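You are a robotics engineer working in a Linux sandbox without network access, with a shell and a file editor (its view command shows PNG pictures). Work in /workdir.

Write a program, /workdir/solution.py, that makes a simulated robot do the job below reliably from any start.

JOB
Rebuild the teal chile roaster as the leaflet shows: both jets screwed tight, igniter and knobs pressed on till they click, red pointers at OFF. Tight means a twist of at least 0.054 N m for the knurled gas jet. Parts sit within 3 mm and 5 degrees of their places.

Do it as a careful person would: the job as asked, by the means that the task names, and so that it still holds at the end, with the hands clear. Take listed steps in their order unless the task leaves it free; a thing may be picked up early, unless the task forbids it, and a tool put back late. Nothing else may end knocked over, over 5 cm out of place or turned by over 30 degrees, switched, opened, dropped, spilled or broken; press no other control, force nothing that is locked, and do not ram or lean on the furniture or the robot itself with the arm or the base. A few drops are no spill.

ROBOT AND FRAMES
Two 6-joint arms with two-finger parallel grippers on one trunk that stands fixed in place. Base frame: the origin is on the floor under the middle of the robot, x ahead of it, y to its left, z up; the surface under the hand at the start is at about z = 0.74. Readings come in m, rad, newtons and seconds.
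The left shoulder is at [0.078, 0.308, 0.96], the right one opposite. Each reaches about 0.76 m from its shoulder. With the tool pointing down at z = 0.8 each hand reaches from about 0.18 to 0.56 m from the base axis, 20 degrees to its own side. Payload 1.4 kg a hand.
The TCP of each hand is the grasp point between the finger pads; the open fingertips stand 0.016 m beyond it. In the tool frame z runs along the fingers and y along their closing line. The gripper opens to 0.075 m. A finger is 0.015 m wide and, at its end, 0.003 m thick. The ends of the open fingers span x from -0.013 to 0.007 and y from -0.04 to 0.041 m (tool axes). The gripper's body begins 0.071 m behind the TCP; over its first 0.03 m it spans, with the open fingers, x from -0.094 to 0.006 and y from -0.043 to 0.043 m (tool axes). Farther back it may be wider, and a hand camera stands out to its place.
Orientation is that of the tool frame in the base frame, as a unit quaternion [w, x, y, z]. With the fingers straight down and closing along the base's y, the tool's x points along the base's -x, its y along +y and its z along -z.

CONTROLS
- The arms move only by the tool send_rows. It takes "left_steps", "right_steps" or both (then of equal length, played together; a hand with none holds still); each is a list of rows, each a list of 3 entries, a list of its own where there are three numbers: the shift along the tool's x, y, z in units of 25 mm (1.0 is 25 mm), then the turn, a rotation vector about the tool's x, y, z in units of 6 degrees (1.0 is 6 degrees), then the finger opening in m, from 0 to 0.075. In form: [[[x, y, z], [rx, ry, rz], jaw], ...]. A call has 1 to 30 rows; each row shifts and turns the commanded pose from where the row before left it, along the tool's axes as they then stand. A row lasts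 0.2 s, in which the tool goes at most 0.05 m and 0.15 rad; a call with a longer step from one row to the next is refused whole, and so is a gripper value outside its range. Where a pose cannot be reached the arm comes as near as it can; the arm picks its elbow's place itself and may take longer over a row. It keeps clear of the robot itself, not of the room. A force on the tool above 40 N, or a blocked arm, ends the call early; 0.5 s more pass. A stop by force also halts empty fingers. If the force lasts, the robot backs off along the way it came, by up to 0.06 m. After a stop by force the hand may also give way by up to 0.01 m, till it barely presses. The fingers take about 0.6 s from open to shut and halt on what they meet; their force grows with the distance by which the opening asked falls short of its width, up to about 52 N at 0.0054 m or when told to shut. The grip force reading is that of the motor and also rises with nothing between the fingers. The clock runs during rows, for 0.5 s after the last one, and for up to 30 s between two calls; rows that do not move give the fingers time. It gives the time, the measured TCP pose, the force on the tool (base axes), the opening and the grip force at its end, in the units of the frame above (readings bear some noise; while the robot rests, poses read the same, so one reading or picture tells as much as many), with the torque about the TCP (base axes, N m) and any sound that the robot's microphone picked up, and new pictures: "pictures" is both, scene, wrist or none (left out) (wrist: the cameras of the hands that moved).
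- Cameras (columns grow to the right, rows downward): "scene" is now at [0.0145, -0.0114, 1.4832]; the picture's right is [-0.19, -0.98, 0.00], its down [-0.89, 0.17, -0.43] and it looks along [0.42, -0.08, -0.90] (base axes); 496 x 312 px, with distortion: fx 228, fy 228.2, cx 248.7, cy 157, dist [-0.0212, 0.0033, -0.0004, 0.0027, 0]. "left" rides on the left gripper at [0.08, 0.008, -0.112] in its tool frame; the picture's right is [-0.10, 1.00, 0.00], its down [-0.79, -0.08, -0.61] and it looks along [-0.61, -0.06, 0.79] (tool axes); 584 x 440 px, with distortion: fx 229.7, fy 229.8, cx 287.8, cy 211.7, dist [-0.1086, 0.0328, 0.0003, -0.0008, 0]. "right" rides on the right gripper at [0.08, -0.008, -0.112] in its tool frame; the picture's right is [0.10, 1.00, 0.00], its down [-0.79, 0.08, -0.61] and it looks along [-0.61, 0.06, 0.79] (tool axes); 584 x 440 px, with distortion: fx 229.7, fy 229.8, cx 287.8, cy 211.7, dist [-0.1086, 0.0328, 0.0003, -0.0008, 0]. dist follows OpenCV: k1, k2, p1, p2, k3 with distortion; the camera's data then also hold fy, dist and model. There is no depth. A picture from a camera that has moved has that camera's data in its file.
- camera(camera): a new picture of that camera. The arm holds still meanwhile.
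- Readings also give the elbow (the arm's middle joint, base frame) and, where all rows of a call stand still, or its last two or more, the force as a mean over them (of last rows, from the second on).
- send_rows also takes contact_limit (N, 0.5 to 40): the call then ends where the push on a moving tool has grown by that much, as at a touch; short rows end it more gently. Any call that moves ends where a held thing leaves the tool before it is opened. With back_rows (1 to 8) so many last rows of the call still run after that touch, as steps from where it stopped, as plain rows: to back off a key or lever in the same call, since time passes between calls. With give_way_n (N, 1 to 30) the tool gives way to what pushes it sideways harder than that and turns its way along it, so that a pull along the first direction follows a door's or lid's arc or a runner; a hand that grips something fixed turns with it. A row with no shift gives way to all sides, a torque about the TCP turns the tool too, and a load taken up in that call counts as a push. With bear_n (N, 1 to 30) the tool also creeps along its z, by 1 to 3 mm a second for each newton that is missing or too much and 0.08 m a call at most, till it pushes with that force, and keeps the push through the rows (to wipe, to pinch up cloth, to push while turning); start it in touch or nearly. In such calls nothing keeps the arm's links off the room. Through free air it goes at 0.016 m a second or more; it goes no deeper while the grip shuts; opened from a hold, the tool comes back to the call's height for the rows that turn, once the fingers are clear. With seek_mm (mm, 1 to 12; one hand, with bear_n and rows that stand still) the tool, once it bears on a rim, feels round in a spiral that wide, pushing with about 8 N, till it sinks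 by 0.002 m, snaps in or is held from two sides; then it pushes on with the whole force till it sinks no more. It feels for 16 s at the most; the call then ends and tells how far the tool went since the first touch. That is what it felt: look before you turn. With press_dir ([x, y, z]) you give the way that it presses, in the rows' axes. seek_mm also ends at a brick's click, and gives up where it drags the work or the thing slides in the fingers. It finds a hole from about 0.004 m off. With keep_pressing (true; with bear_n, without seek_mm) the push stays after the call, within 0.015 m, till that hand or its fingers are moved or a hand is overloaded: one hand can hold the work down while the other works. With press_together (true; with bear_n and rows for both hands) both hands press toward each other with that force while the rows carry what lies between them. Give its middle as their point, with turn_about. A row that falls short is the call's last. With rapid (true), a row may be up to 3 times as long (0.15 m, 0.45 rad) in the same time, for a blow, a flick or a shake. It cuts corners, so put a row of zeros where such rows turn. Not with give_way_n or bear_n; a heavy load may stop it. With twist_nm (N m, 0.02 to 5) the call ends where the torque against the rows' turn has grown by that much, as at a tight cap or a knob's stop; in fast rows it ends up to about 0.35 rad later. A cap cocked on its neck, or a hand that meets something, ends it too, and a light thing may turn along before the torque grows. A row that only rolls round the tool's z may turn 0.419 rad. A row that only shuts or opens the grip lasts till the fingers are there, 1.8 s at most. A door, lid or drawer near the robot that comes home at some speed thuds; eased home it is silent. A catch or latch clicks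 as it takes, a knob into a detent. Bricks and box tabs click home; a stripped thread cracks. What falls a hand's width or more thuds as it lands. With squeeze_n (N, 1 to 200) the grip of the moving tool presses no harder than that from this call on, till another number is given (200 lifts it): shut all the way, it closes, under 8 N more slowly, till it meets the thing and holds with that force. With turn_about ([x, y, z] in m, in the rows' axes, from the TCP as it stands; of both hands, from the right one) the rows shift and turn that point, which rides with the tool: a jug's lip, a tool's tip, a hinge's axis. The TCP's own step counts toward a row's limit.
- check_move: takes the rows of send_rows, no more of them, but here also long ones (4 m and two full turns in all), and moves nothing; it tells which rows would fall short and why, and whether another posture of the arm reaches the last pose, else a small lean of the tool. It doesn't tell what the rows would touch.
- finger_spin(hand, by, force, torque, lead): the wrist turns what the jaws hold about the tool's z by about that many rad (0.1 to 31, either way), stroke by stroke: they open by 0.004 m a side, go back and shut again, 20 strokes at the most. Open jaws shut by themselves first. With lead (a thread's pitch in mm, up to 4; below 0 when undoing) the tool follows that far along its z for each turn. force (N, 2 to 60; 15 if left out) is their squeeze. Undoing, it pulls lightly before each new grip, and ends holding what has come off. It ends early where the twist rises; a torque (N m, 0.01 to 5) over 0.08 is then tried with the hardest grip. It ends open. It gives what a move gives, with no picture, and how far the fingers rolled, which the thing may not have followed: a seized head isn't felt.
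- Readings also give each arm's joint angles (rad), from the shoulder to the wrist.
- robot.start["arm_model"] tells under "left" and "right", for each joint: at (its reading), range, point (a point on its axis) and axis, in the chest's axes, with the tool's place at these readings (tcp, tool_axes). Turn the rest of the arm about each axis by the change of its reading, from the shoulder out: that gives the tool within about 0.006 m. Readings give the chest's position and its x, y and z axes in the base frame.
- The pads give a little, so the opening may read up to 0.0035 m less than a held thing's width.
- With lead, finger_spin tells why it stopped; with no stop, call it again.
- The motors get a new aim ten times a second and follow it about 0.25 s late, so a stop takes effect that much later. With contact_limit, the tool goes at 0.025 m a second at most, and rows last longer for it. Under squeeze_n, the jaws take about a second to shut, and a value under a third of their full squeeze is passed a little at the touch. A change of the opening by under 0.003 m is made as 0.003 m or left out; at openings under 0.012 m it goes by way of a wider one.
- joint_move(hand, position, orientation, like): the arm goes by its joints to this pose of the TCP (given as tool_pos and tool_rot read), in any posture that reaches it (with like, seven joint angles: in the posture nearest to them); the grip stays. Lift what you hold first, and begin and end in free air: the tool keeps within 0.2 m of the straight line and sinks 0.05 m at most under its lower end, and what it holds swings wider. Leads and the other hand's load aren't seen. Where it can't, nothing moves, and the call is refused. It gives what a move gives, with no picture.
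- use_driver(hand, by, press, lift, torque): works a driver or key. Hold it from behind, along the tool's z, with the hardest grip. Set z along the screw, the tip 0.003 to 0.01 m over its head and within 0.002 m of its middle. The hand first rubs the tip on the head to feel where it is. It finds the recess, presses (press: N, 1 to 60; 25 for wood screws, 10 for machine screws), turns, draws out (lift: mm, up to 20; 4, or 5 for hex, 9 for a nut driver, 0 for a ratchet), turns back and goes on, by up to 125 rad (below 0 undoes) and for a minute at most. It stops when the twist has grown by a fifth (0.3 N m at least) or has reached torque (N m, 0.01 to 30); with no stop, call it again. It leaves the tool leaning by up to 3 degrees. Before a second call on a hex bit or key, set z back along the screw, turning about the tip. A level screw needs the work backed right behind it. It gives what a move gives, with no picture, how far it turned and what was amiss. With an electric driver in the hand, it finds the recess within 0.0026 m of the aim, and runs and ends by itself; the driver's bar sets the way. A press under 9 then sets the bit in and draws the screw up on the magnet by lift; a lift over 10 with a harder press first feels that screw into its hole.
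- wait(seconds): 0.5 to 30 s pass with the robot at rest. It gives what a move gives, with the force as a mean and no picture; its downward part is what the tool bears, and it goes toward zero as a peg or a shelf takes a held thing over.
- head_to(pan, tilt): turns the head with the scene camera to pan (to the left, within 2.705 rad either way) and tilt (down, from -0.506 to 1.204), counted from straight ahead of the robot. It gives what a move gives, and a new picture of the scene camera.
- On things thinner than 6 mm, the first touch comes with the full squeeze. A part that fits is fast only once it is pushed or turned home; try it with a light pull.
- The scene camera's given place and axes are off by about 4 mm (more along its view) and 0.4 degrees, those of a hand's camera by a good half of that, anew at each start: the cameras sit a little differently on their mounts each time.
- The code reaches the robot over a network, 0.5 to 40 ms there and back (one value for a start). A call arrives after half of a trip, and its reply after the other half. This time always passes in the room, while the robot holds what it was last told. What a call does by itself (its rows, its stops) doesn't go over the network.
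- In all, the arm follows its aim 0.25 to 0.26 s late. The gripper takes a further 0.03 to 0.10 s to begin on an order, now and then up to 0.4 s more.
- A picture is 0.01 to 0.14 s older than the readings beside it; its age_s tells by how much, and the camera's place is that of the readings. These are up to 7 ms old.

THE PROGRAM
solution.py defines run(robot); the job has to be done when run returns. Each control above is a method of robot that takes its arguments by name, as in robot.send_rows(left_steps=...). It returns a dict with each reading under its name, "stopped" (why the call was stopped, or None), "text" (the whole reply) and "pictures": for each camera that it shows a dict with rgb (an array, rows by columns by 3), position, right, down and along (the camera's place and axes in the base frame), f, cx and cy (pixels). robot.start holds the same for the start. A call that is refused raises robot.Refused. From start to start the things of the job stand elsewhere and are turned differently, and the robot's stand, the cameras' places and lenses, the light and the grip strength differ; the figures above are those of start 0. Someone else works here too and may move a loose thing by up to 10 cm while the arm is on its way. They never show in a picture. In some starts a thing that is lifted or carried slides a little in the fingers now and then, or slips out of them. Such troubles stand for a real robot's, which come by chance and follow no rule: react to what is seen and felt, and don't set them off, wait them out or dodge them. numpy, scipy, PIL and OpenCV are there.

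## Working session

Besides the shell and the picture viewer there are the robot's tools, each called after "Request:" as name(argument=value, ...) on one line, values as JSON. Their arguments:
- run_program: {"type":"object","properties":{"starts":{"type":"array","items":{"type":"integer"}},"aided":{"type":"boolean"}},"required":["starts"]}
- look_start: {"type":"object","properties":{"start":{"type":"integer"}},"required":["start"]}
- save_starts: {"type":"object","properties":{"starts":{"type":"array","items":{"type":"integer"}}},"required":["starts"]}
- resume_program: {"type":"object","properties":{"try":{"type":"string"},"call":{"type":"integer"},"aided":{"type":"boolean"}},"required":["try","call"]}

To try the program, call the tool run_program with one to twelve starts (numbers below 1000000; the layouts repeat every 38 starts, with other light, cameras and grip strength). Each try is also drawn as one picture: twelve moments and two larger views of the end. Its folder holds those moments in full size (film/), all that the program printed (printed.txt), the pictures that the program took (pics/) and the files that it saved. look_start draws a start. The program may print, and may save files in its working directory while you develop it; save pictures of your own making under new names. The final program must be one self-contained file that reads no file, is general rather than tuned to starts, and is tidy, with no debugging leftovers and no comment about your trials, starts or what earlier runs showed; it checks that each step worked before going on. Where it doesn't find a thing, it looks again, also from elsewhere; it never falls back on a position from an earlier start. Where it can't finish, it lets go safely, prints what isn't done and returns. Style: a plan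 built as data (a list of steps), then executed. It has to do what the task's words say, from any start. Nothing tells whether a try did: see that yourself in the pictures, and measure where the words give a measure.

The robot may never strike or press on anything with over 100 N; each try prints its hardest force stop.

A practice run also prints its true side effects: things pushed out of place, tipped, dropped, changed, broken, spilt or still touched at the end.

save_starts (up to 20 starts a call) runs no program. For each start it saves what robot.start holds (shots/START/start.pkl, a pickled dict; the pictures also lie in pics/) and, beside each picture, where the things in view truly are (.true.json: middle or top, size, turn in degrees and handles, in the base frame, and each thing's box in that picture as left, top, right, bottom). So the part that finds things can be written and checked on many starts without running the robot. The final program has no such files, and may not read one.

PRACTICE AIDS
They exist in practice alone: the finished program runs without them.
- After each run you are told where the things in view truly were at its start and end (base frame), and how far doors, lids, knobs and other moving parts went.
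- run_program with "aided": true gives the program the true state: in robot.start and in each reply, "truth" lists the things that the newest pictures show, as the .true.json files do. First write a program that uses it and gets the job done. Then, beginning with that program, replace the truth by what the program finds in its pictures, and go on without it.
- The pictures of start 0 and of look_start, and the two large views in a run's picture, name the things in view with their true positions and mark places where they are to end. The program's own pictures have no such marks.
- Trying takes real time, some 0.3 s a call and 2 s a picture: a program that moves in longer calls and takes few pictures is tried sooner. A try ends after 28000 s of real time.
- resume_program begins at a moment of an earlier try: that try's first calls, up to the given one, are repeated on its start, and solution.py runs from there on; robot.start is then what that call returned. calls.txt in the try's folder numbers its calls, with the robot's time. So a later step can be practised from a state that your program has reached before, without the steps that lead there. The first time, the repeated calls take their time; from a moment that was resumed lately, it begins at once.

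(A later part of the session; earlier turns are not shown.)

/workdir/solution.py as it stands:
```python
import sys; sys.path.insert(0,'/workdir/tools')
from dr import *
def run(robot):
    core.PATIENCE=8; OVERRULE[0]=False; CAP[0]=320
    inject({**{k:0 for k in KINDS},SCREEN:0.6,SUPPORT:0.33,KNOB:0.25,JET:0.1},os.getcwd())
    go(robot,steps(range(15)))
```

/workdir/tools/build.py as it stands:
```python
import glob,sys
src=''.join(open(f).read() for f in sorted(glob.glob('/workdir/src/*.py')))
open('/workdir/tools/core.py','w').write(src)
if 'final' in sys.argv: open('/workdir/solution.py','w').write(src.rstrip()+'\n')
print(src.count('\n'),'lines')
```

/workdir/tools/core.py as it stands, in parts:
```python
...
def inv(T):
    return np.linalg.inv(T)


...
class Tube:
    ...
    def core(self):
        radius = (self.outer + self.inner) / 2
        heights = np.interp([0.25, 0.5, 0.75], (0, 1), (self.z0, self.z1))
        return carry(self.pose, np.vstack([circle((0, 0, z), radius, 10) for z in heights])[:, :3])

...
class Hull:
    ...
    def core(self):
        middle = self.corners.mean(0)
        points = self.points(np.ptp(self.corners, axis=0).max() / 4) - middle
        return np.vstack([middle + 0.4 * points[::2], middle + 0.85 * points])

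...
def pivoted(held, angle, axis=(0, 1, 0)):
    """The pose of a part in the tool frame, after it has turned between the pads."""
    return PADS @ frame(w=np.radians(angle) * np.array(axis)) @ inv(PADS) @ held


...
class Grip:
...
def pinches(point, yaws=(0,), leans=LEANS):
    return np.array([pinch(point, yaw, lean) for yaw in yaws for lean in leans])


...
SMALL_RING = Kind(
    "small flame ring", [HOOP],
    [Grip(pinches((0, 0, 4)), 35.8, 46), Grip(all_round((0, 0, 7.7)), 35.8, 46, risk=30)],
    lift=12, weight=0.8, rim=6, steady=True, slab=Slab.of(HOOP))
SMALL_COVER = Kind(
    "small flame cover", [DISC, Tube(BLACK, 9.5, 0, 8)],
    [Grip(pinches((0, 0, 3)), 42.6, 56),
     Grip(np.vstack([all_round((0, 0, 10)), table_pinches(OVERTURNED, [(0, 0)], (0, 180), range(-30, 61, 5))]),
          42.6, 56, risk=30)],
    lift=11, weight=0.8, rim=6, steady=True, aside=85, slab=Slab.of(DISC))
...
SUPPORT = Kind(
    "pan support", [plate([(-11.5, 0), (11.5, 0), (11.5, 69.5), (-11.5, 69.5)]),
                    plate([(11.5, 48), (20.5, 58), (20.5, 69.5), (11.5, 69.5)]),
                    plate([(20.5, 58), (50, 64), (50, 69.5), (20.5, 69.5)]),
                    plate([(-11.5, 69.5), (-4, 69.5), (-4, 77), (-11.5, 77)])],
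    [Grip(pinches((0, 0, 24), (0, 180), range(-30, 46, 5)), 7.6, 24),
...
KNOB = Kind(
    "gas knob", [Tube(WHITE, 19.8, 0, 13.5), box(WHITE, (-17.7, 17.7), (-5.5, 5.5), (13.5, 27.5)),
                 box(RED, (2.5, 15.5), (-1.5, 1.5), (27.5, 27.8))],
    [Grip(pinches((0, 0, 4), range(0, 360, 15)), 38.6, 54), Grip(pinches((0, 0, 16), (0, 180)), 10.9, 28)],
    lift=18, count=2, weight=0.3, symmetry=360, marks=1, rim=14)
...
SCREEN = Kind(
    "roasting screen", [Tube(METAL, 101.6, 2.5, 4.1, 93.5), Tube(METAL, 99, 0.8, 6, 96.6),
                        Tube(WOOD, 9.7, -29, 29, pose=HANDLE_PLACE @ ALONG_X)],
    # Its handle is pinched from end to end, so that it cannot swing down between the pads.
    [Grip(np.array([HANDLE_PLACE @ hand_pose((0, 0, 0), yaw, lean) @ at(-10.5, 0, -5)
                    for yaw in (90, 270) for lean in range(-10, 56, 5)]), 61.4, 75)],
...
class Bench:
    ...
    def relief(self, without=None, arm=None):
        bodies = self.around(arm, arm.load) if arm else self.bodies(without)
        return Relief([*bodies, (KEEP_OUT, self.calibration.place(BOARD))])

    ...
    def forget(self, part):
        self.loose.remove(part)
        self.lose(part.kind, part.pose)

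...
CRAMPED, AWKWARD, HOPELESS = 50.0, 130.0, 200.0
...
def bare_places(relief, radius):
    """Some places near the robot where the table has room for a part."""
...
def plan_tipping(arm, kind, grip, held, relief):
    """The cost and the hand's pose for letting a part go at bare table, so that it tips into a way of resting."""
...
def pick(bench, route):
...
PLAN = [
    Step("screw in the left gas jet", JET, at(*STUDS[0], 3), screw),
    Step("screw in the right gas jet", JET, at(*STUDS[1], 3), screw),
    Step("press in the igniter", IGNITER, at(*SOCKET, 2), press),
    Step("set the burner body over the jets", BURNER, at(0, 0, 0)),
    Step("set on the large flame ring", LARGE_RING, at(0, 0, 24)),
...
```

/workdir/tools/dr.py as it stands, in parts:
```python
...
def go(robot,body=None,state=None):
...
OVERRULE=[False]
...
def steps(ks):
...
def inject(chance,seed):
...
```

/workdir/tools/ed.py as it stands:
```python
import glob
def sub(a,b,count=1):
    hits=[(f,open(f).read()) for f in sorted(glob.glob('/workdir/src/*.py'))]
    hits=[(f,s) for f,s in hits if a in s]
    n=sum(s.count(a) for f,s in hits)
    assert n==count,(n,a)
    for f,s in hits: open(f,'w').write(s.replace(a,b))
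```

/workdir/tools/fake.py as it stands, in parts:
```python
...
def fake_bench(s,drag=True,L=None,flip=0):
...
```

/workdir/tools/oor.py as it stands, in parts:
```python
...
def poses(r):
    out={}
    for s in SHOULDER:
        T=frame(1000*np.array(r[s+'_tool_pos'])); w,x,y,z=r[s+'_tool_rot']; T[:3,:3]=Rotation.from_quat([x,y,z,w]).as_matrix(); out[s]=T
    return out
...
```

```bash
cd /workdir; cat > /tmp/e1.py <<'EOF'
from ed import sub
sub('''    [Grip(pinches((0, 46.6, 5.5), (0, 180)), 19.2, 34)], lift=10, weight=4.0, steady=True)
''','''    [Grip(pinches((0, 46.6, 5.5), (0, 180)), 19.2, 34),
     Grip(pinches((0, 46.6, 9), (0, 180), (53, 54.5, 56, 57.5)), 19.2, 34, risk=20)],
    lift=10, weight=4.0, steady=True)
''')
sub('''    elif route.cost < HOPELESS:
        pick(bench, route)
    else:
        bench.forget(route.part)
''','''    elif route.cost < HOPELESS + 30 * bench.rejected.count(step):
        pick(bench, route)
    else:
        bench.rejected.append(step)
        bench.forget(route.part)
''')
sub('''# steps whose parts were found to sit badly, once for each time''','''# steps whose parts sat badly or lay out of reach, once for each time''')
EOF
PYTHONPATH=$PYTHONPATH:/workdir/tools python /tmp/e1.py; python tools/build.py; cd tools; python fake.py 20 19 | cut -c1-200
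cat > /tmp/t.py <<'EOF'
from fake import *
rng=np.random.default_rng(0)
for s in range(int(sys.argv[1]),38,2):
    try: b=fake_bench(s)
    except Exception as e: print(s,'x',e); continue
    out=[]; t=time.time()
    b.loose=[p for p in b.loose if p.kind in (SUPPORT,KNOB,SCREEN)]; b.fitted=PLAN[:8]
    for arm in b.arms:
        rel=b.relief(); cs=[]
        for ang in (0,40,-40,80,-80):
            g=SUPPORT.grips[0]; held=pivoted(inv(g.poses[6]),ang)
            cs.append(plan_tipping(arm,SUPPORT,g,held,rel)[0])
        for k in (SMALL_COVER,SMALL_RING):
            g=k.grips[1]
            cs+= [plan_tipping(arm,k,g,inv(g.poses[j]),rel)[0] for j in (3,9,15,18)]
        out.append(' '.join('%.0f'%c for c in cs))
    print(s,len(bare_places(rel,SUPPORT.radius)),' | '.join(out),'t%.1f'%(time.time()-t),flush=True)
EOF
(PYTHONPATH=$PYTHONPATH:/workdir/tools python /tmp/t.py 0 > /tmp/f0.txt 2>&1 & PYTHONPATH=$PYTHONPATH:/workdir/tools python /tmp/t.py 1 > /tmp/f1.txt 2>&1; wait); sort -n /tmp/f0.txt /tmp/f1.txt
```

```text
2640 lines
20 3Ra-5/1.1>-5 4Ra-5/1.1>-5 58Ra40/2.1>-5+Rb-30/1.4>60 42Lb60/0.8>60 154La55/0.4>55 0La0/1.1>0 11La30/1.2>30 0La0/1.1>0 32Ra5/1.1>5+La0/1.5>0 6Ra5/1.1>5 19Ra0/0.9>0 2Ra5/1.0>5 4La10/1.7>10 27La0/1.2>
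19 2Ra0/1.1>0 5Ra-5/1.0>-5 0Rc0/1.1>0 36La50/0.8>50 32La50/0.9>50 0La0/1.2>0 9La25/1.1>25 9La20/1.0>20 32Ra5/1.0>5+La0/1.5>0 7Ra5/1.0>5 17Ra5/1.0>5 3Ra5/1.0>5 9La10/1.4>10 7Lb20/1.6>20 19Ra45/0.9>45 t
0 4 26 26 26 23 29 6 29 inf inf 7 29 inf inf | 26 26 26 23 29 6 29 inf inf 7 29 inf inf t0.9
1 5 26 26 26 23 29 6 29 inf inf 7 29 inf inf | 26 26 26 23 29 6 29 inf inf 7 29 inf inf t1.0
2 5 31 31 33 30 30 6 30 inf inf 7 30 inf inf | 26 26 26 23 30 6 29 inf inf 7 29 inf inf t0.7
3 4 31 31 32 30 30 6 34 inf inf 7 33 inf inf | 26 26 26 26 31 6 33 inf inf 7 33 inf inf t0.8
4 5 30 30 30 29 30 6 30 inf inf 7 29 inf inf | 26 26 26 24 30 6 29 inf inf 7 29 inf inf t0.7
5 5 26 26 26 23 29 6 29 inf inf 7 29 inf inf | 26 26 26 23 29 6 29 inf inf 7 29 inf inf t0.8
6 4 29 29 29 28 30 12 34 inf inf 7 30 inf inf | 26 26 26 24 30 6 29 inf inf 7 29 inf inf t0.7
7 5 26 26 26 26 29 6 29 inf inf 7 29 inf inf | 26 26 26 23 29 6 29 inf inf 7 29 inf inf t0.8
8 5 26 26 26 23 29 6 29 inf inf 7 29 inf inf | 26 26 26 23 29 6 29 inf inf 7 29 inf inf t0.8
9 4 26 26 26 23 29 6 29 inf inf 7 29 inf inf | 26 26 26 24 30 6 29 inf inf 7 29 inf inf t0.8
10 5 26 26 26 23 29 6 29 inf inf 7 29 inf inf | 26 26 26 24 30 6 29 inf inf 7 29 inf inf t0.8
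11 5 26 26 26 23 29 6 29 inf inf 7 29 inf inf | 26 26 26 24 30 6 29 inf inf 7 29 inf inf t0.8
12 4 31 31 32 30 30 6 29 inf inf 7 29 inf inf | 41 46 40 33 54 6 29 inf inf 7 29 inf inf t0.7
13 5 26 26 26 23 29 6 29 inf inf 7 29 inf inf | 26 26 26 24 30 6 29 inf inf 7 29 inf inf t0.8
14 5 26 26 26 23 29 6 30 inf inf 7 29 inf inf | 26 26 26 24 30 6 29 inf inf 7 29 inf inf t0.7
15 4 26 26 26 23 29 6 29 inf inf 7 29 inf inf | 26 26 26 24 30 6 29 inf inf 7 29 inf inf t0.8
16 5 26 26 26 23 29 6 29 inf inf 7 29 inf inf | 26 26 26 23 30 6 29 inf inf 7 29 inf inf t0.8
17 5 31 31 35 31 30 6 29 inf inf 7 29 inf inf | 26 26 26 24 29 6 29 inf inf 7 29 inf inf t0.8
18 4 27 26 26 23 30 6 30 inf inf 7 30 inf inf | 31 31 31 29 35 6 35 inf inf 7 33 inf inf t0.8
19 4 26 26 26 23 29 6 29 inf inf 7 29 inf inf | 26 26 26 23 29 6 29 inf inf 7 29 inf inf t0.9
20 5 28 28 28 26 30 6 29 inf inf 7 29 inf inf | 26 26 26 23 29 6 29 inf inf 7 29 inf inf t0.8
21 4 27 26 26 23 30 6 29 inf inf 7 29 inf inf | 41 40 40 33 42 6 29 inf inf 7 29 inf inf t0.8
22 4 26 26 26 23 29 6 29 inf inf 7 29 inf inf | 26 26 26 23 29 6 29 inf inf 7 29 inf inf t0.8
23 3 26 26 26 23 29 6 29 inf inf 7 29 inf inf | 26 26 26 26 31 6 33 inf inf 7 33 inf inf t0.8
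24 4 26 26 26 23 30 6 29 inf inf 7 29 inf inf | 26 26 26 26 31 6 33 inf inf 7 33 inf inf t0.8
25 5 26 26 26 24 31 6 35 inf inf 7 35 inf inf | 26 26 26 24 29 6 29 inf inf 7 29 inf inf t0.8
26 5 26 26 26 24 31 6 35 inf inf 7 35 inf inf | 26 26 26 23 29 6 29 inf inf 7 29 inf inf t0.8
27 3 41 42 40 33 42 6 29 inf inf 7 29 inf inf | 26 26 26 24 29 6 29 inf inf 7 29 inf inf t0.8
28 4 26 26 26 23 29 6 29 inf inf 7 29 inf inf | 26 26 26 24 30 6 29 inf inf 7 29 inf inf t0.8
29 5 26 26 26 23 29 6 29 inf inf 7 29 inf inf | 26 26 26 24 30 6 29 inf inf 7 29 inf inf t0.7
30 5 26 26 26 23 30 6 29 inf inf 7 29 inf inf | 26 26 26 24 30 6 29 inf inf 7 29 inf inf t0.7
31 5 26 26 26 23 30 6 29 inf inf 7 29 inf inf | 26 26 26 23 30 6 29 inf inf 7 29 inf inf t0.7
32 5 26 26 26 26 29 17 35 inf inf 16 33 inf inf | 26 26 26 24 29 6 29 inf inf 7 29 inf inf t0.7
33 4 26 26 26 23 29 6 29 inf inf 7 29 inf inf | 26 26 26 23 30 6 29 inf inf 7 29 inf inf t0.7
34 4 26 26 26 23 30 6 29 inf inf 7 29 inf inf | 26 26 26 23 29 6 29 inf inf 7 29 inf inf t0.7
35 4 26 26 26 23 30 6 29 inf inf 7 29 inf inf | 26 26 26 23 29 6 29 inf inf 7 29 inf inf t0.8
36 5 27 26 26 23 30 6 30 inf inf 7 30 inf inf | 26 26 26 24 30 6 29 inf inf 7 29 inf inf t0.7
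37 5 26 26 26 23 29 6 29 inf inf 7 29 inf inf | 26 26 26 24 30 6 29 inf inf 7 29 inf inf t0.7
```

```bash
cd /workdir; cat > solution.py <<'EOF'
import sys; sys.path.insert(0,'/workdir/tools')
from dr import *
def run(robot):
    core.PATIENCE=8; OVERRULE[0]=False; CAP[0]=280
    inject({**{k:0 for k in KINDS},SUPPORT:0.6},os.getcwd())
    go(robot,steps([2,8,10]))
EOF
python -c "import solution"; cp -r src src_055
```

```text
(no output)
```

Request:
run_program(starts=[77,79,85,86,87,88,89,93,100,101,102,108], aided=true)

```text
start 77: the program ran to its end; ended at 405 s after 216 calls; force stops 0; side effects: roaster support2 is still touched; picture: runs/055_start77/film.png
truly, at the start (base frame, m): chile roaster middle [0.61, 0.0, 0.779], turned -90.0 degrees; burner body middle [0.763, 0.207, 0.767], turned -91.0 degrees; large flame ring middle [0.718, 0.36, 0.753], turned -88.0 degrees; large flame cover middle [0.548, 0.365, 0.752], turned -90.0 degrees; small flame ring middle [0.6, 0.181, 0.753], turned 127.0 degrees; small flame cover middle [0.401, 0.355, 0.747], turned -110.0 degrees; pan support middle [0.514, -0.285, 0.784], turned -180.0 degrees; pan support middle [0.514, -0.325, 0.784], turned -180.0 degrees; pan support middle [0.514, -0.365, 0.784], turned -180.0 degrees; pan support middle [0.514, -0.405, 0.784], turned -180.0 degrees; roasting screen middle [0.672, -0.3, 0.758], turned -90.0 degrees; knurled gas jet middle [0.472, -0.185, 0.77], turned -90.0 degrees; knurled gas jet middle [0.518, -0.185, 0.77], turned -90.0 degrees; spark igniter middle [0.443, -0.264, 0.746], turned 89.0 degrees; gas knob middle [0.524, 0.19, 0.76], turned -151.0 degrees; gas knob middle [0.495, 0.259, 0.76], turned -125.0 degrees
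truly, at the end (base frame, m): chile roaster middle [0.34, 0.006, 0.779], turned -83.0 degrees; burner body middle [0.763, 0.207, 0.767], turned -91.0 degrees; large flame ring middle [0.718, 0.36, 0.753], turned -88.0 degrees; large flame cover middle [0.548, 0.365, 0.752], turned -90.0 degrees; small flame ring middle [0.6, 0.181, 0.753], turned 127.0 degrees; small flame cover middle [0.401, 0.355, 0.747], turned -110.0 degrees; pan support middle [0.514, -0.285, 0.784], turned 180.0 degrees; pan support middle [0.514, -0.325, 0.784], turned 180.0 degrees; pan support middle [0.299, 0.06, 0.863], turned 142.0 degrees; pan support middle [0.514, -0.405, 0.784], turned 180.0 degrees; roasting screen middle [0.672, -0.3, 0.758], turned -90.0 degrees; spark igniter middle [0.289, -0.001, 0.817], turned -31.0 degrees; gas knob middle [0.524, 0.19, 0.76], turned -151.0 degrees; gas knob middle [0.495, 0.259, 0.76], turned -125.0 degrees; mill spindle middle [0.495, 0.498, 0.838], turned -90.0 degrees; crank washer middle [0.495, 0.548, 0.778], turned -90.0 degrees
"/workdir/tools/dr.py", line 117, in body
    core.persist(b,do_step,PLAN[k])
    ~~~~~~~~~~~~^^^^^^^^^^^^^^^^^^^
  File "/workdir/tools/dr.py", line 83, in logged
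    say('=====',work.__name__,*[s.name for s in a],'real %.0f cpu %.0f'%(time.time()-T0,time.process_time())); DEADLINE[0]=REC[0].t+CAP[0] if CAP[0] else 1e9; return persist(bench,work,*a)
                                                                                                                                                                      ~~~~~~~^^^^^^^^^^^^^^^
  File "/workdir/tools/core.py", line 2612, in persist
    return work(bench, *arguments)
  File "/workdir/tools/core.py", line 2576, in do_step
    (deliver if bench.carrier else fetch)(bench, step)
    ~~~~~~~~~~~~~~~~~~~~~~~~~~~~~~~~~~~~~^^^^^^^^^^^^^
  File "/workdir/tools/core.py", line 2355, in deliver
    if not seek(bench, arm, route.station) and not part.kind.steady:
           ~~~~^^^^^^^^^^^^^^^^^^^^^^^^^^^
  File "/workdir/tools/core.py", line 2259, in seek
    shot = take_aim(bench, arm, hand(kind.lift + 8), on_roaster)
  File "/workdir/tools/core.py", line 2214, in take_aim
    shot = measure_load(bench, arm)
  File "/workdir/tools/core.py", line 2186, in measure_load
    shot.landmarks += watch_load(bench, arm, 240, kind, (3, 0.1, 3), (0.1, 3, 0.1), (6, 4, 3, 2, 2))
                      ~~~~~~~~~~^^^^^^^^^^^^^^^^^^^^^^^^^^^^^^^^^^^^^^^^^^^^^^^^^^^^^^^^^^^^^^^^^^^^
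  File "/workdir/tools/core.py", line 2176, in watch_load
    fit_load(arm, shot, *fitting)
    ~~~~~~~~^^^^^^^^^^^^^^^^^^^^^
  File "/workdir/tools/core.py", line 2154, in fit_load
    note("load " + kind.name, shot, kind, best, twist(inv(arm.pose) @ best.pose, arm.held))
    ~~~~^^^^^^^^^^^^^^^^^^^^^^^^^^^^^^^^^^^^^^^^^^^^^^^^^^^^^^^^^^^^^^^^^^^^^^^^^^^^^^^^^^^
  File "/workdir/tools/dr.py", line 63, in _note
    say(tag,*([] if tag.startswith('sight') else [fmt(fit.pose)]),'s%.2f n%d'%(fit.score,fit.count),*map(show,a[3:]),extra); keep(tag,shot,fit.pose)
                                                                                                                             ~~~~^^^^^^^^^^^^^^^^^^^
  File "/workdir/tools/dr.py", line 45, in keep
    bodies=[(shape_name(s),p) for s,p in shot.bodies],pose=pose,truth=rec.truth,roaster=BENCH[0].roaster,width=[a.width for a in BENCH[0].arms]))
             ~~~~~~~~~~^^^
  File "/workdir/tools/dr.py", line 51, in shape_name
    return next(w for w in range(-5,82) if hand_shape(w) is s)
StopIteration

start 79: the program ran to its end; ended at 486 s after 255 calls; force stops 0; side effects: roaster support0 is still touched; picture: runs/055_start79/film.png
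truly, at the start (base frame, m): chile roaster middle [0.566, -0.11, 0.779], turned -90.0 degrees; burner body middle [0.647, 0.121, 0.767], turned -90.0 degrees; large flame ring middle [0.679, 0.264, 0.753], turned -98.0 degrees; large flame cover middle [0.498, 0.265, 0.752], turned -90.0 degrees; small flame ring middle [0.53, 0.083, 0.753], turned -90.0 degrees; small flame cover middle [0.504, 0.156, 0.753], turned 130.0 degrees; pan support middle [0.468, -0.391, 0.784], turned -179.0 degrees; pan support middle [0.468, -0.431, 0.784], turned -179.0 degrees; pan support middle [0.469, -0.471, 0.784], turned -179.0 degrees; pan support middle [0.47, -0.511, 0.784], turned -179.0 degrees; roasting screen middle [0.622, -0.4, 0.758], turned -90.0 degrees; knurled gas jet middle [0.424, -0.291, 0.77], turned -89.0 degrees; knurled gas jet middle [0.47, -0.291, 0.77], turned -89.0 degrees; spark igniter middle [0.392, -0.345, 0.746], turned -126.0 degrees; gas knob middle [0.431, 0.078, 0.76], turned 70.0 degrees; gas knob middle [0.353, 0.195, 0.754], turned 69.0 degrees
truly, at the end (base frame, m): chile roaster middle [0.33, -0.11, 0.779], turned -96.0 degrees; burner body middle [0.647, 0.121, 0.767], turned -90.0 degrees; large flame ring middle [0.679, 0.264, 0.753], turned -98.0 degrees; large flame cover middle [0.498, 0.265, 0.752], turned -90.0 degrees; small flame ring middle [0.53, 0.083, 0.753], turned -90.0 degrees; small flame cover middle [0.504, 0.156, 0.753], turned 130.0 degrees; pan support middle [0.427, -0.202, 0.865], turned 130.0 degrees; pan support middle [0.468, -0.431, 0.784], turned -179.0 degrees; pan support middle [0.469, -0.471, 0.784], turned -179.0 degrees; pan support middle [0.47, -0.511, 0.784], turned -179.0 degrees; roasting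 screen middle [0.622, -0.4, 0.758], turned -90.0 degrees; knurled gas jet middle [0.47, -0.291, 0.77], turned -89.0 degrees; spark igniter middle [0.278, -0.105, 0.817], turned -49.0 degrees; gas knob middle [0.431, 0.078, 0.76], turned 70.0 degrees; gas knob middle [0.353, 0.195, 0.754], turned 69.0 degrees; parts stand middle [0.449, -0.401, 0.751], turned -89.0 degrees
"/workdir/tools/dr.py", line 117, in body
    core.persist(b,do_step,PLAN[k])
    ~~~~~~~~~~~~^^^^^^^^^^^^^^^^^^^
  File "/workdir/tools/dr.py", line 83, in logged
    say('=====',work.__name__,*[s.name for s in a],'real %.0f cpu %.0f'%(time.time()-T0,time.process_time())); DEADLINE[0]=REC[0].t+CAP[0] if CAP[0] else 1e9; return persist(bench,work,*a)
                                                                                                                                                                      ~~~~~~~^^^^^^^^^^^^^^^
  File "/workdir/tools/core.py", line 2612, in persist
    return work(bench, *arguments)
  File "/workdir/tools/core.py", line 2576, in do_step
    (deliver if bench.carrier else fetch)(bench, step)
    ~~~~~~~~~~~~~~~~~~~~~~~~~~~~~~~~~~~~~^^^^^^^^^^^^^
  File "/workdir/tools/core.py", line 2355, in deliver
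    if not seek(bench, arm, route.station) and not part.kind.steady:
           ~~~~^^^^^^^^^^^^^^^^^^^^^^^^^^^
  File "/workdir/tools/core.py", line 2259, in seek
    shot = take_aim(bench, arm, hand(kind.lift + 8), on_roaster)
  File "/workdir/tools/core.py", line 2214, in take_aim
    shot = measure_load(bench, arm)
  File "/workdir/tools/core.py", line 2186, in measure_load
    shot.landmarks += watch_load(bench, arm, 240, kind, (3, 0.1, 3), (0.1, 3, 0.1), (6, 4, 3, 2, 2))
                      ~~~~~~~~~~^^^^^^^^^^^^^^^^^^^^^^^^^^^^^^^^^^^^^^^^^^^^^^^^^^^^^^^^^^^^^^^^^^^^
  File "/workdir/tools/core.py", line 2176, in watch_load
    fit_load(arm, shot, *fitting)
    ~~~~~~~~^^^^^^^^^^^^^^^^^^^^^
  File "/workdir/tools/core.py", line 2154, in fit_load
    note("load " + kind.name, shot, kind, best, twist(inv(arm.pose) @ best.pose, arm.held))
    ~~~~^^^^^^^^^^^^^^^^^^^^^^^^^^^^^^^^^^^^^^^^^^^^^^^^^^^^^^^^^^^^^^^^^^^^^^^^^^^^^^^^^^^
  File "/workdir/tools/dr.py", line 63, in _note
    say(tag,*([] if tag.startswith('sight') else [fmt(fit.pose)]),'s%.2f n%d'%(fit.score,fit.count),*map(show,a[3:]),extra); keep(tag,shot,fit.pose)
                                                                                                                             ~~~~^^^^^^^^^^^^^^^^^^^
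  File "/workdir/tools/dr.py", line 45, in keep
    bodies=[(shape_name(s),p) for s,p in shot.bodies],pose=pose,truth=rec.truth,roaster=BENCH[0].roaster,width=[a.width for a in BENCH[0].arms]))
             ~~~~~~~~~~^^^
  File "/workdir/tools/dr.py", line 51, in shape_name
    return next(w for w in range(-5,82) if hand_shape(w) is s)
StopIteration

start 85: the program ran to its end; ended at 422 s after 211 calls; force stops 0; side effects: roaster support3 is still touched; picture: runs/055_start85/film.png
truly, at the start (base frame, m): chile roaster middle [0.512, -0.002, 0.779], turned 89.0 degrees; burner body middle [0.647, 0.221, 0.767], turned -90.0 degrees; large flame ring middle [0.647, 0.367, 0.753], turned -90.0 degrees; large flame cover middle [0.498, 0.365, 0.752], turned -90.0 degrees; small flame ring middle [0.53, 0.183, 0.753], turned -90.0 degrees; small flame cover middle [0.53, 0.255, 0.753], turned -90.0 degrees; pan support middle [0.464, -0.285, 0.784], turned 180.0 degrees; pan support middle [0.464, -0.325, 0.784], turned 180.0 degrees; pan support middle [0.464, -0.365, 0.784], turned 180.0 degrees; pan support middle [0.464, -0.405, 0.784], turned 180.0 degrees; roasting screen middle [0.62, -0.322, 0.758], turned -94.0 degrees; knurled gas jet middle [0.422, -0.185, 0.77], turned -90.0 degrees; knurled gas jet middle [0.468, -0.185, 0.77], turned -90.0 degrees; spark igniter middle [0.389, -0.239, 0.746], turned 137.0 degrees; gas knob middle [0.445, 0.187, 0.76], turned -65.0 degrees; gas knob middle [0.445, 0.259, 0.76], turned -125.0 degrees
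truly, at the end (base frame, m): chile roaster middle [0.343, 0.001, 0.779], turned 96.0 degrees; burner body middle [0.647, 0.221, 0.767], turned -90.0 degrees; large flame ring middle [0.647, 0.367, 0.753], turned -90.0 degrees; large flame cover middle [0.498, 0.365, 0.752], turned -90.0 degrees; small flame ring middle [0.53, 0.183, 0.753], turned -90.0 degrees; small flame cover middle [0.53, 0.255, 0.753], turned -90.0 degrees; pan support middle [0.464, -0.285, 0.784], turned 180.0 degrees; pan support middle [0.464, -0.325, 0.784], turned 180.0 degrees; pan support middle [0.464, -0.365, 0.784], turned 180.0 degrees; pan support middle [0.268, -0.065, 0.865], turned -129.0 degrees; roasting screen middle [0.62, -0.322, 0.758], turned -94.0 degrees; knurled gas jet middle [0.422, -0.185, 0.77], turned -90.0 degrees; knurled gas jet middle [0.468, -0.185, 0.77], turned -90.0 degrees; spark igniter middle [0.395, 0.007, 0.817], turned 120.0 degrees; gas knob middle [0.445, 0.187, 0.76], turned -65.0 degrees; gas knob middle [0.445, 0.259, 0.76], turned -125.0 degrees
"/workdir/tools/dr.py", line 117, in body
    core.persist(b,do_step,PLAN[k])
    ~~~~~~~~~~~~^^^^^^^^^^^^^^^^^^^
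  File "/workdir/tools/dr.py", line 83, in logged
    say('=====',work.__name__,*[s.name for s in a],'real %.0f cpu %.0f'%(time.time()-T0,time.process_time())); DEADLINE[0]=REC[0].t+CAP[0] if CAP[0] else 1e9; return persist(bench,work,*a)
                                                                                                                                                                      ~~~~~~~^^^^^^^^^^^^^^^
  File "/workdir/tools/core.py", line 2612, in persist
    return work(bench, *arguments)
  File "/workdir/tools/core.py", line 2576, in do_step
    (deliver if bench.carrier else fetch)(bench, step)
    ~~~~~~~~~~~~~~~~~~~~~~~~~~~~~~~~~~~~~^^^^^^^^^^^^^
  File "/workdir/tools/core.py", line 2355, in deliver
    if not seek(bench, arm, route.station) and not part.kind.steady:
           ~~~~^^^^^^^^^^^^^^^^^^^^^^^^^^^
  File "/workdir/tools/core.py", line 2259, in seek
    shot = take_aim(bench, arm, hand(kind.lift + 8), on_roaster)
  File "/workdir/tools/core.py", line 2214, in take_aim
    shot = measure_load(bench, arm)
  File "/workdir/tools/core.py", line 2186, in measure_load
    shot.landmarks += watch_load(bench, arm, 240, kind, (3, 0.1, 3), (0.1, 3, 0.1), (6, 4, 3, 2, 2))
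                      ~~~~~~~~~~^^^^^^^^^^^^^^^^^^^^^^^^^^^^^^^^^^^^^^^^^^^^^^^^^^^^^^^^^^^^^^^^^^^^
  File "/workdir/tools/core.py", line 2176, in watch_load
    fit_load(arm, shot, *fitting)
    ~~~~~~~~^^^^^^^^^^^^^^^^^^^^^
  File "/workdir/tools/core.py", line 2154, in fit_load
    note("load " + kind.name, shot, kind, best, twist(inv(arm.pose) @ best.pose, arm.held))
    ~~~~^^^^^^^^^^^^^^^^^^^^^^^^^^^^^^^^^^^^^^^^^^^^^^^^^^^^^^^^^^^^^^^^^^^^^^^^^^^^^^^^^^^
  File "/workdir/tools/dr.py", line 63, in _note
    say(tag,*([] if tag.startswith('sight') else [fmt(fit.pose)]),'s%.2f n%d'%(fit.score,fit.count),*map(show,a[3:]),extra); keep(tag,shot,fit.pose)
                                                                                                                             ~~~~^^^^^^^^^^^^^^^^^^^
  File "/workdir/tools/dr.py", line 45, in keep
    bodies=[(shape_name(s),p) for s,p in shot.bodies],pose=pose,truth=rec.truth,roaster=BENCH[0].roaster,width=[a.width for a in BENCH[0].arms]))
             ~~~~~~~~~~^^^
  File "/workdir/tools/dr.py", line 51, in shape_name
    return next(w for w in range(-5,82) if hand_shape(w) is s)
StopIteration

start 86: the program ran to its end; ended at 528 s after 270 calls; force stops 0; side effects: roaster support2 is still touched; picture: runs/055_start86/film.png
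truly, at the start (base frame, m): chile roaster middle [0.557, -0.011, 0.779], turned -87.0 degrees; burner body middle [0.685, 0.221, 0.767], turned 107.0 degrees; large flame ring middle [0.647, 0.367, 0.753], turned -90.0 degrees; large flame cover middle [0.498, 0.365, 0.752], turned -90.0 degrees; small flame ring middle [0.556, 0.175, 0.753], turned 86.0 degrees; small flame cover middle [0.53, 0.255, 0.753], turned -90.0 degrees; pan support middle [0.464, -0.285, 0.784], turned -180.0 degrees; pan support middle [0.464, -0.325, 0.784], turned -180.0 degrees; pan support middle [0.464, -0.365, 0.784], turned -180.0 degrees; pan support middle [0.464, -0.405, 0.784], turned -180.0 degrees; roasting screen middle [0.622, -0.3, 0.758], turned -90.0 degrees; knurled gas jet middle [0.422, -0.185, 0.77], turned -90.0 degrees; knurled gas jet middle [0.468, -0.185, 0.77], turned -90.0 degrees; spark igniter middle [0.499, -0.247, 0.746], turned 75.0 degrees; gas knob middle [0.425, 0.178, 0.76], turned 12.0 degrees; gas knob middle [0.396, 0.258, 0.757], turned -39.0 degrees
truly, at the end (base frame, m): chile roaster middle [0.342, -0.014, 0.779], turned -94.0 degrees; burner body middle [0.685, 0.221, 0.767], turned 107.0 degrees; large flame ring middle [0.647, 0.367, 0.753], turned -90.0 degrees; large flame cover middle [0.498, 0.365, 0.752], turned -90.0 degrees; small flame ring middle [0.556, 0.175, 0.753], turned 86.0 degrees; small flame cover middle [0.53, 0.255, 0.753], turned -90.0 degrees; pan support middle [0.464, -0.284, 0.784], turned -180.0 degrees; pan support middle [0.464, -0.324, 0.784], turned -180.0 degrees; pan support middle [0.309, 0.047, 0.868], turned 132.0 degrees; pan support middle [0.464, -0.404, 0.784], turned -180.0 degrees; roasting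 screen middle [0.597, -0.369, 0.758], turned -90.0 degrees; spark igniter middle [0.304, -0.238, 0.746], turned 178.0 degrees; gas knob middle [0.425, 0.178, 0.76], turned 12.0 degrees; gas knob middle [0.396, 0.258, 0.757], turned -39.0 degrees; mill spindle middle [0.445, 0.498, 0.838], turned -90.0 degrees; crank washer middle [0.445, 0.548, 0.778], turned -90.0 degrees
"/workdir/tools/dr.py", line 117, in body
    core.persist(b,do_step,PLAN[k])
    ~~~~~~~~~~~~^^^^^^^^^^^^^^^^^^^
  File "/workdir/tools/dr.py", line 83, in logged
    say('=====',work.__name__,*[s.name for s in a],'real %.0f cpu %.0f'%(time.time()-T0,time.process_time())); DEADLINE[0]=REC[0].t+CAP[0] if CAP[0] else 1e9; return persist(bench,work,*a)
                                                                                                                                                                      ~~~~~~~^^^^^^^^^^^^^^^
  File "/workdir/tools/core.py", line 2612, in persist
    return work(bench, *arguments)
  File "/workdir/tools/core.py", line 2576, in do_step
    (deliver if bench.carrier else fetch)(bench, step)
    ~~~~~~~~~~~~~~~~~~~~~~~~~~~~~~~~~~~~~^^^^^^^^^^^^^
  File "/workdir/tools/core.py", line 2355, in deliver
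    if not seek(bench, arm, route.station) and not part.kind.steady:
           ~~~~^^^^^^^^^^^^^^^^^^^^^^^^^^^
  File "/workdir/tools/core.py", line 2259, in seek
    shot = take_aim(bench, arm, hand(kind.lift + 8), on_roaster)
  File "/workdir/tools/core.py", line 2214, in take_aim
    shot = measure_load(bench, arm)
  File "/workdir/tools/core.py", line 2186, in measure_load
    shot.landmarks += watch_load(bench, arm, 240, kind, (3, 0.1, 3), (0.1, 3, 0.1), (6, 4, 3, 2, 2))
                      ~~~~~~~~~~^^^^^^^^^^^^^^^^^^^^^^^^^^^^^^^^^^^^^^^^^^^^^^^^^^^^^^^^^^^^^^^^^^^^
  File "/workdir/tools/core.py", line 2176, in watch_load
    fit_load(arm, shot, *fitting)
    ~~~~~~~~^^^^^^^^^^^^^^^^^^^^^
  File "/workdir/tools/core.py", line 2154, in fit_load
    note("load " + kind.name, shot, kind, best, twist(inv(arm.pose) @ best.pose, arm.held))
    ~~~~^^^^^^^^^^^^^^^^^^^^^^^^^^^^^^^^^^^^^^^^^^^^^^^^^^^^^^^^^^^^^^^^^^^^^^^^^^^^^^^^^^^
  File "/workdir/tools/dr.py", line 63, in _note
    say(tag,*([] if tag.startswith('sight') else [fmt(fit.pose)]),'s%.2f n%d'%(fit.score,fit.count),*map(show,a[3:]),extra); keep(tag,shot,fit.pose)
                                                                                                                             ~~~~^^^^^^^^^^^^^^^^^^^
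  File "/workdir/tools/dr.py", line 45, in keep
    bodies=[(shape_name(s),p) for s,p in shot.bodies],pose=pose,truth=rec.truth,roaster=BENCH[0].roaster,width=[a.width for a in BENCH[0].arms]))
             ~~~~~~~~~~^^^
  File "/workdir/tools/dr.py", line 51, in shape_name
    return next(w for w in range(-5,82) if hand_shape(w) is s)
StopIteration

start 87: the program ran to its end; ended at 598 s after 315 calls; force stops 0; side effects: roaster support1 is still touched; picture: runs/055_start87/film.png
truly, at the start (base frame, m): chile roaster middle [0.568, -0.013, 0.779], turned -88.0 degrees; burner body middle [0.647, 0.221, 0.767], turned -90.0 degrees; large flame ring middle [0.63, 0.349, 0.753], turned -92.0 degrees; large flame cover middle [0.454, 0.371, 0.752], turned -87.0 degrees; small flame ring middle [0.53, 0.183, 0.753], turned -90.0 degrees; small flame cover middle [0.546, 0.245, 0.753], turned -173.0 degrees; pan support middle [0.464, -0.285, 0.784], turned -180.0 degrees; pan support middle [0.464, -0.325, 0.784], turned -180.0 degrees; pan support middle [0.464, -0.365, 0.784], turned -180.0 degrees; pan support middle [0.464, -0.405, 0.784], turned -180.0 degrees; roasting screen middle [0.626, -0.401, 0.758], turned 89.0 degrees; knurled gas jet middle [0.422, -0.185, 0.77], turned -90.0 degrees; knurled gas jet middle [0.468, -0.185, 0.77], turned -90.0 degrees; spark igniter middle [0.389, -0.229, 0.746], turned 139.0 degrees; gas knob middle [0.469, 0.174, 0.76], turned -133.0 degrees; gas knob middle [0.477, 0.26, 0.76], turned -178.0 degrees
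truly, at the end (base frame, m): chile roaster middle [0.331, -0.013, 0.779], turned -94.0 degrees; burner body middle [0.647, 0.221, 0.767], turned -90.0 degrees; large flame ring middle [0.63, 0.349, 0.753], turned -92.0 degrees; large flame cover middle [0.454, 0.371, 0.752], turned -87.0 degrees; small flame ring middle [0.53, 0.183, 0.753], turned -90.0 degrees; small flame cover middle [0.546, 0.245, 0.753], turned -173.0 degrees; pan support middle [0.464, -0.285, 0.784], turned 180.0 degrees; pan support middle [0.281, -0.076, 0.86], turned 41.0 degrees; pan support middle [0.464, -0.365, 0.784], turned 180.0 degrees; pan support middle [0.464, -0.405, 0.784], turned 180.0 degrees; roasting screen middle [0.626, -0.401, 0.758], turned 89.0 degrees; knurled gas jet middle [0.422, -0.185, 0.77], turned -90.0 degrees; knurled gas jet middle [0.468, -0.185, 0.77], turned -90.0 degrees; spark igniter middle [0.279, -0.009, 0.817], turned 161.0 degrees; gas knob middle [0.469, 0.174, 0.76], turned -133.0 degrees; gas knob middle [0.477, 0.26, 0.76], turned -178.0 degrees
"/workdir/tools/dr.py", line 117, in body
    core.persist(b,do_step,PLAN[k])
    ~~~~~~~~~~~~^^^^^^^^^^^^^^^^^^^
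  File "/workdir/tools/dr.py", line 83, in logged
    say('=====',work.__name__,*[s.name for s in a],'real %.0f cpu %.0f'%(time.time()-T0,time.process_time())); DEADLINE[0]=REC[0].t+CAP[0] if CAP[0] else 1e9; return persist(bench,work,*a)
                                                                                                                                                                      ~~~~~~~^^^^^^^^^^^^^^^
  File "/workdir/tools/core.py", line 2612, in persist
    return work(bench, *arguments)
  File "/workdir/tools/core.py", line 2576, in do_step
    (deliver if bench.carrier else fetch)(bench, step)
    ~~~~~~~~~~~~~~~~~~~~~~~~~~~~~~~~~~~~~^^^^^^^^^^^^^
  File "/workdir/tools/core.py", line 2355, in deliver
    if not seek(bench, arm, route.station) and not part.kind.steady:
           ~~~~^^^^^^^^^^^^^^^^^^^^^^^^^^^
  File "/workdir/tools/core.py", line 2259, in seek
    shot = take_aim(bench, arm, hand(kind.lift + 8), on_roaster)
  File "/workdir/tools/core.py", line 2214, in take_aim
    shot = measure_load(bench, arm)
  File "/workdir/tools/core.py", line 2186, in measure_load
    shot.landmarks += watch_load(bench, arm, 240, kind, (3, 0.1, 3), (0.1, 3, 0.1), (6, 4, 3, 2, 2))
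                      ~~~~~~~~~~^^^^^^^^^^^^^^^^^^^^^^^^^^^^^^^^^^^^^^^^^^^^^^^^^^^^^^^^^^^^^^^^^^^^
  File "/workdir/tools/core.py", line 2176, in watch_load
    fit_load(arm, shot, *fitting)
    ~~~~~~~~^^^^^^^^^^^^^^^^^^^^^
  File "/workdir/tools/core.py", line 2154, in fit_load
    note("load " + kind.name, shot, kind, best, twist(inv(arm.pose) @ best.pose, arm.held))
    ~~~~^^^^^^^^^^^^^^^^^^^^^^^^^^^^^^^^^^^^^^^^^^^^^^^^^^^^^^^^^^^^^^^^^^^^^^^^^^^^^^^^^^^
  File "/workdir/tools/dr.py", line 63, in _note
    say(tag,*([] if tag.startswith('sight') else [fmt(fit.pose)]),'s%.2f n%d'%(fit.score,fit.count),*map(show,a[3:]),extra); keep(tag,shot,fit.pose)
                                                                                                                             ~~~~^^^^^^^^^^^^^^^^^^^
  File "/workdir/tools/dr.py", line 45, in keep
    bodies=[(shape_name(s),p) for s,p in shot.bodies],pose=pose,truth=rec.truth,roaster=BENCH[0].roaster,width=[a.width for a in BENCH[0].arms]))
             ~~~~~~~~~~^^^
  File "/workdir/tools/dr.py", line 51, in shape_name
    return next(w for w in range(-5,82) if hand_shape(w) is s)
StopIteration

start 88: the program ran to its end; ended at 397 s after 219 calls; force stops 0; side effects: roaster support1 is still touched; picture: runs/055_start88/film.png
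truly, at the start (base frame, m): chile roaster middle [0.573, -0.05, 0.779], turned -90.0 degrees; burner body middle [0.714, 0.18, 0.767], turned -4.0 degrees; large flame ring middle [0.647, 0.317, 0.753], turned -90.0 degrees; large flame cover middle [0.498, 0.315, 0.752], turned -90.0 degrees; small flame ring middle [0.53, 0.133, 0.753], turned -90.0 degrees; small flame cover middle [0.53, 0.205, 0.753], turned -90.0 degrees; pan support middle [0.464, -0.335, 0.784], turned -180.0 degrees; pan support middle [0.464, -0.375, 0.784], turned -180.0 degrees; pan support middle [0.464, -0.415, 0.784], turned -180.0 degrees; pan support middle [0.464, -0.455, 0.784], turned -180.0 degrees; roasting screen middle [0.623, -0.334, 0.758], turned -90.0 degrees; knurled gas jet middle [0.422, -0.235, 0.77], turned -90.0 degrees; knurled gas jet middle [0.468, -0.235, 0.77], turned -90.0 degrees; spark igniter middle [0.497, -0.293, 0.746], turned 75.0 degrees; gas knob middle [0.4, 0.128, 0.758], turned 127.0 degrees; gas knob middle [0.445, 0.209, 0.76], turned -125.0 degrees
truly, at the end (base frame, m): chile roaster middle [0.33, -0.054, 0.779], turned -98.0 degrees; burner body middle [0.714, 0.18, 0.767], turned -4.0 degrees; large flame ring middle [0.647, 0.317, 0.753], turned -90.0 degrees; large flame cover middle [0.498, 0.315, 0.752], turned -90.0 degrees; small flame ring middle [0.53, 0.133, 0.753], turned -90.0 degrees; small flame cover middle [0.53, 0.205, 0.753], turned -90.0 degrees; pan support middle [0.464, -0.335, 0.784], turned -180.0 degrees; pan support middle [0.302, 0.008, 0.861], turned 127.0 degrees; pan support middle [0.464, -0.415, 0.784], turned -180.0 degrees; pan support middle [0.464, -0.455, 0.784], turned -180.0 degrees; roasting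 screen middle [0.623, -0.334, 0.758], turned -90.0 degrees; knurled gas jet middle [0.468, -0.235, 0.77], turned -90.0 degrees; spark igniter middle [0.279, -0.047, 0.817], turned 83.0 degrees; gas knob middle [0.4, 0.128, 0.758], turned 127.0 degrees; gas knob middle [0.445, 0.209, 0.76], turned -125.0 degrees; mill spindle middle [0.445, 0.448, 0.838], turned -90.0 degrees
"/workdir/tools/dr.py", line 117, in body
    core.persist(b,do_step,PLAN[k])
    ~~~~~~~~~~~~^^^^^^^^^^^^^^^^^^^
  File "/workdir/tools/dr.py", line 83, in logged
    say('=====',work.__name__,*[s.name for s in a],'real %.0f cpu %.0f'%(time.time()-T0,time.process_time())); DEADLINE[0]=REC[0].t+CAP[0] if CAP[0] else 1e9; return persist(bench,work,*a)
                                                                                                                                                                      ~~~~~~~^^^^^^^^^^^^^^^
  File "/workdir/tools/core.py", line 2612, in persist
    return work(bench, *arguments)
  File "/workdir/tools/core.py", line 2576, in do_step
    (deliver if bench.carrier else fetch)(bench, step)
    ~~~~~~~~~~~~~~~~~~~~~~~~~~~~~~~~~~~~~^^^^^^^^^^^^^
  File "/workdir/tools/core.py", line 2355, in deliver
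    if not seek(bench, arm, route.station) and not part.kind.steady:
           ~~~~^^^^^^^^^^^^^^^^^^^^^^^^^^^
  File "/workdir/tools/core.py", line 2259, in seek
    shot = take_aim(bench, arm, hand(kind.lift + 8), on_roaster)
  File "/workdir/tools/core.py", line 2214, in take_aim
    shot = measure_load(bench, arm)
  File "/workdir/tools/core.py", line 2186, in measure_load
    shot.landmarks += watch_load(bench, arm, 240, kind, (3, 0.1, 3), (0.1, 3, 0.1), (6, 4, 3, 2, 2))
                      ~~~~~~~~~~^^^^^^^^^^^^^^^^^^^^^^^^^^^^^^^^^^^^^^^^^^^^^^^^^^^^^^^^^^^^^^^^^^^^
  File "/workdir/tools/core.py", line 2176, in watch_load
    fit_load(arm, shot, *fitting)
    ~~~~~~~~^^^^^^^^^^^^^^^^^^^^^
  File "/workdir/tools/core.py", line 2154, in fit_load
    note("load " + kind.name, shot, kind, best, twist(inv(arm.pose) @ best.pose, arm.held))
    ~~~~^^^^^^^^^^^^^^^^^^^^^^^^^^^^^^^^^^^^^^^^^^^^^^^^^^^^^^^^^^^^^^^^^^^^^^^^^^^^^^^^^^^
  File "/workdir/tools/dr.py", line 63, in _note
    say(tag,*([] if tag.startswith('sight') else [fmt(fit.pose)]),'s%.2f n%d'%(fit.score,fit.count),*map(show,a[3:]),extra); keep(tag,shot,fit.pose)
                                                                                                                             ~~~~^^^^^^^^^^^^^^^^^^^
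  File "/workdir/tools/dr.py", line 45, in keep
    bodies=[(shape_name(s),p) for s,p in shot.bodies],pose=pose,truth=rec.truth,roaster=BENCH[0].roaster,width=[a.width for a in BENCH[0].arms]))
             ~~~~~~~~~~^^^
  File "/workdir/tools/dr.py", line 51, in shape_name
    return next(w for w in range(-5,82) if hand_shape(w) is s)
StopIteration

start 89: the program ran to its end; ended at 370 s after 197 calls; force stops 0; side effects: roaster support1 is still touched; picture: runs/055_start89/film.png
truly, at the start (base frame, m): chile roaster middle [0.563, -0.004, 0.779], turned -88.0 degrees; burner body middle [0.654, 0.219, 0.767], turned -89.0 degrees; large flame ring middle [0.651, 0.365, 0.753], turned -89.0 degrees; large flame cover middle [0.503, 0.36, 0.752], turned -89.0 degrees; small flame ring middle [0.536, 0.231, 0.753], turned 98.0 degrees; small flame cover middle [0.341, 0.36, 0.747], turned -17.0 degrees; pan support middle [0.466, -0.292, 0.784], turned -180.0 degrees; pan support middle [0.466, -0.332, 0.784], turned -180.0 degrees; pan support middle [0.466, -0.372, 0.784], turned -180.0 degrees; pan support middle [0.467, -0.412, 0.784], turned -180.0 degrees; roasting screen middle [0.622, -0.3, 0.758], turned -90.0 degrees; knurled gas jet middle [0.423, -0.192, 0.77], turned -90.0 degrees; knurled gas jet middle [0.469, -0.192, 0.77], turned -90.0 degrees; spark igniter middle [0.392, -0.227, 0.746], turned -115.0 degrees; gas knob middle [0.403, 0.18, 0.757], turned -167.0 degrees; gas knob middle [0.452, 0.253, 0.76], turned -124.0 degrees
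truly, at the end (base frame, m): chile roaster middle [0.34, -0.01, 0.779], turned -95.0 degrees; burner body middle [0.654, 0.219, 0.767], turned -89.0 degrees; large flame ring middle [0.651, 0.365, 0.753], turned -89.0 degrees; large flame cover middle [0.503, 0.36, 0.752], turned -89.0 degrees; small flame ring middle [0.536, 0.231, 0.753], turned 98.0 degrees; small flame cover middle [0.341, 0.36, 0.747], turned -17.0 degrees; pan support middle [0.466, -0.292, 0.784], turned -180.0 degrees; pan support middle [0.308, 0.048, 0.866], turned 130.0 degrees; pan support middle [0.467, -0.372, 0.784], turned -180.0 degrees; pan support middle [0.467, -0.412, 0.784], turned -180.0 degrees; roasting screen middle [0.622, -0.3, 0.758], turned -90.0 degrees; spark igniter middle [0.288, -0.006, 0.817], turned -93.0 degrees; gas knob middle [0.403, 0.18, 0.757], turned -167.0 degrees; gas knob middle [0.452, 0.253, 0.76], turned -124.0 degrees; mill spindle middle [0.445, 0.498, 0.838], turned -90.0 degrees; crank washer middle [0.445, 0.548, 0.778], turned -90.0 degrees
"/workdir/tools/dr.py", line 117, in body
    core.persist(b,do_step,PLAN[k])
    ~~~~~~~~~~~~^^^^^^^^^^^^^^^^^^^
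  File "/workdir/tools/dr.py", line 83, in logged
    say('=====',work.__name__,*[s.name for s in a],'real %.0f cpu %.0f'%(time.time()-T0,time.process_time())); DEADLINE[0]=REC[0].t+CAP[0] if CAP[0] else 1e9; return persist(bench,work,*a)
                                                                                                                                                                      ~~~~~~~^^^^^^^^^^^^^^^
  File "/workdir/tools/core.py", line 2612, in persist
    return work(bench, *arguments)
  File "/workdir/tools/core.py", line 2576, in do_step
    (deliver if bench.carrier else fetch)(bench, step)
    ~~~~~~~~~~~~~~~~~~~~~~~~~~~~~~~~~~~~~^^^^^^^^^^^^^
  File "/workdir/tools/core.py", line 2355, in deliver
    if not seek(bench, arm, route.station) and not part.kind.steady:
           ~~~~^^^^^^^^^^^^^^^^^^^^^^^^^^^
  File "/workdir/tools/core.py", line 2259, in seek
    shot = take_aim(bench, arm, hand(kind.lift + 8), on_roaster)
  File "/workdir/tools/core.py", line 2214, in take_aim
    shot = measure_load(bench, arm)
  File "/workdir/tools/core.py", line 2186, in measure_load
    shot.landmarks += watch_load(bench, arm, 240, kind, (3, 0.1, 3), (0.1, 3, 0.1), (6, 4, 3, 2, 2))
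                      ~~~~~~~~~~^^^^^^^^^^^^^^^^^^^^^^^^^^^^^^^^^^^^^^^^^^^^^^^^^^^^^^^^^^^^^^^^^^^^
  File "/workdir/tools/core.py", line 2176, in watch_load
    fit_load(arm, shot, *fitting)
    ~~~~~~~~^^^^^^^^^^^^^^^^^^^^^
  File "/workdir/tools/core.py", line 2154, in fit_load
    note("load " + kind.name, shot, kind, best, twist(inv(arm.pose) @ best.pose, arm.held))
    ~~~~^^^^^^^^^^^^^^^^^^^^^^^^^^^^^^^^^^^^^^^^^^^^^^^^^^^^^^^^^^^^^^^^^^^^^^^^^^^^^^^^^^^
  File "/workdir/tools/dr.py", line 63, in _note
    say(tag,*([] if tag.startswith('sight') else [fmt(fit.pose)]),'s%.2f n%d'%(fit.score,fit.count),*map(show,a[3:]),extra); keep(tag,shot,fit.pose)
                                                                                                                             ~~~~^^^^^^^^^^^^^^^^^^^
  File "/workdir/tools/dr.py", line 45, in keep
    bodies=[(shape_name(s),p) for s,p in shot.bodies],pose=pose,truth=rec.truth,roaster=BENCH[0].roaster,width=[a.width for a in BENCH[0].arms]))
             ~~~~~~~~~~^^^
  File "/workdir/tools/dr.py", line 51, in shape_name
    return next(w for w in range(-5,82) if hand_shape(w) is s)
StopIteration

start 93: the program ran to its end; ended at 556 s after 282 calls; force stops 0; side effects: roaster support3 is still touched; picture: runs/055_start93/film.png
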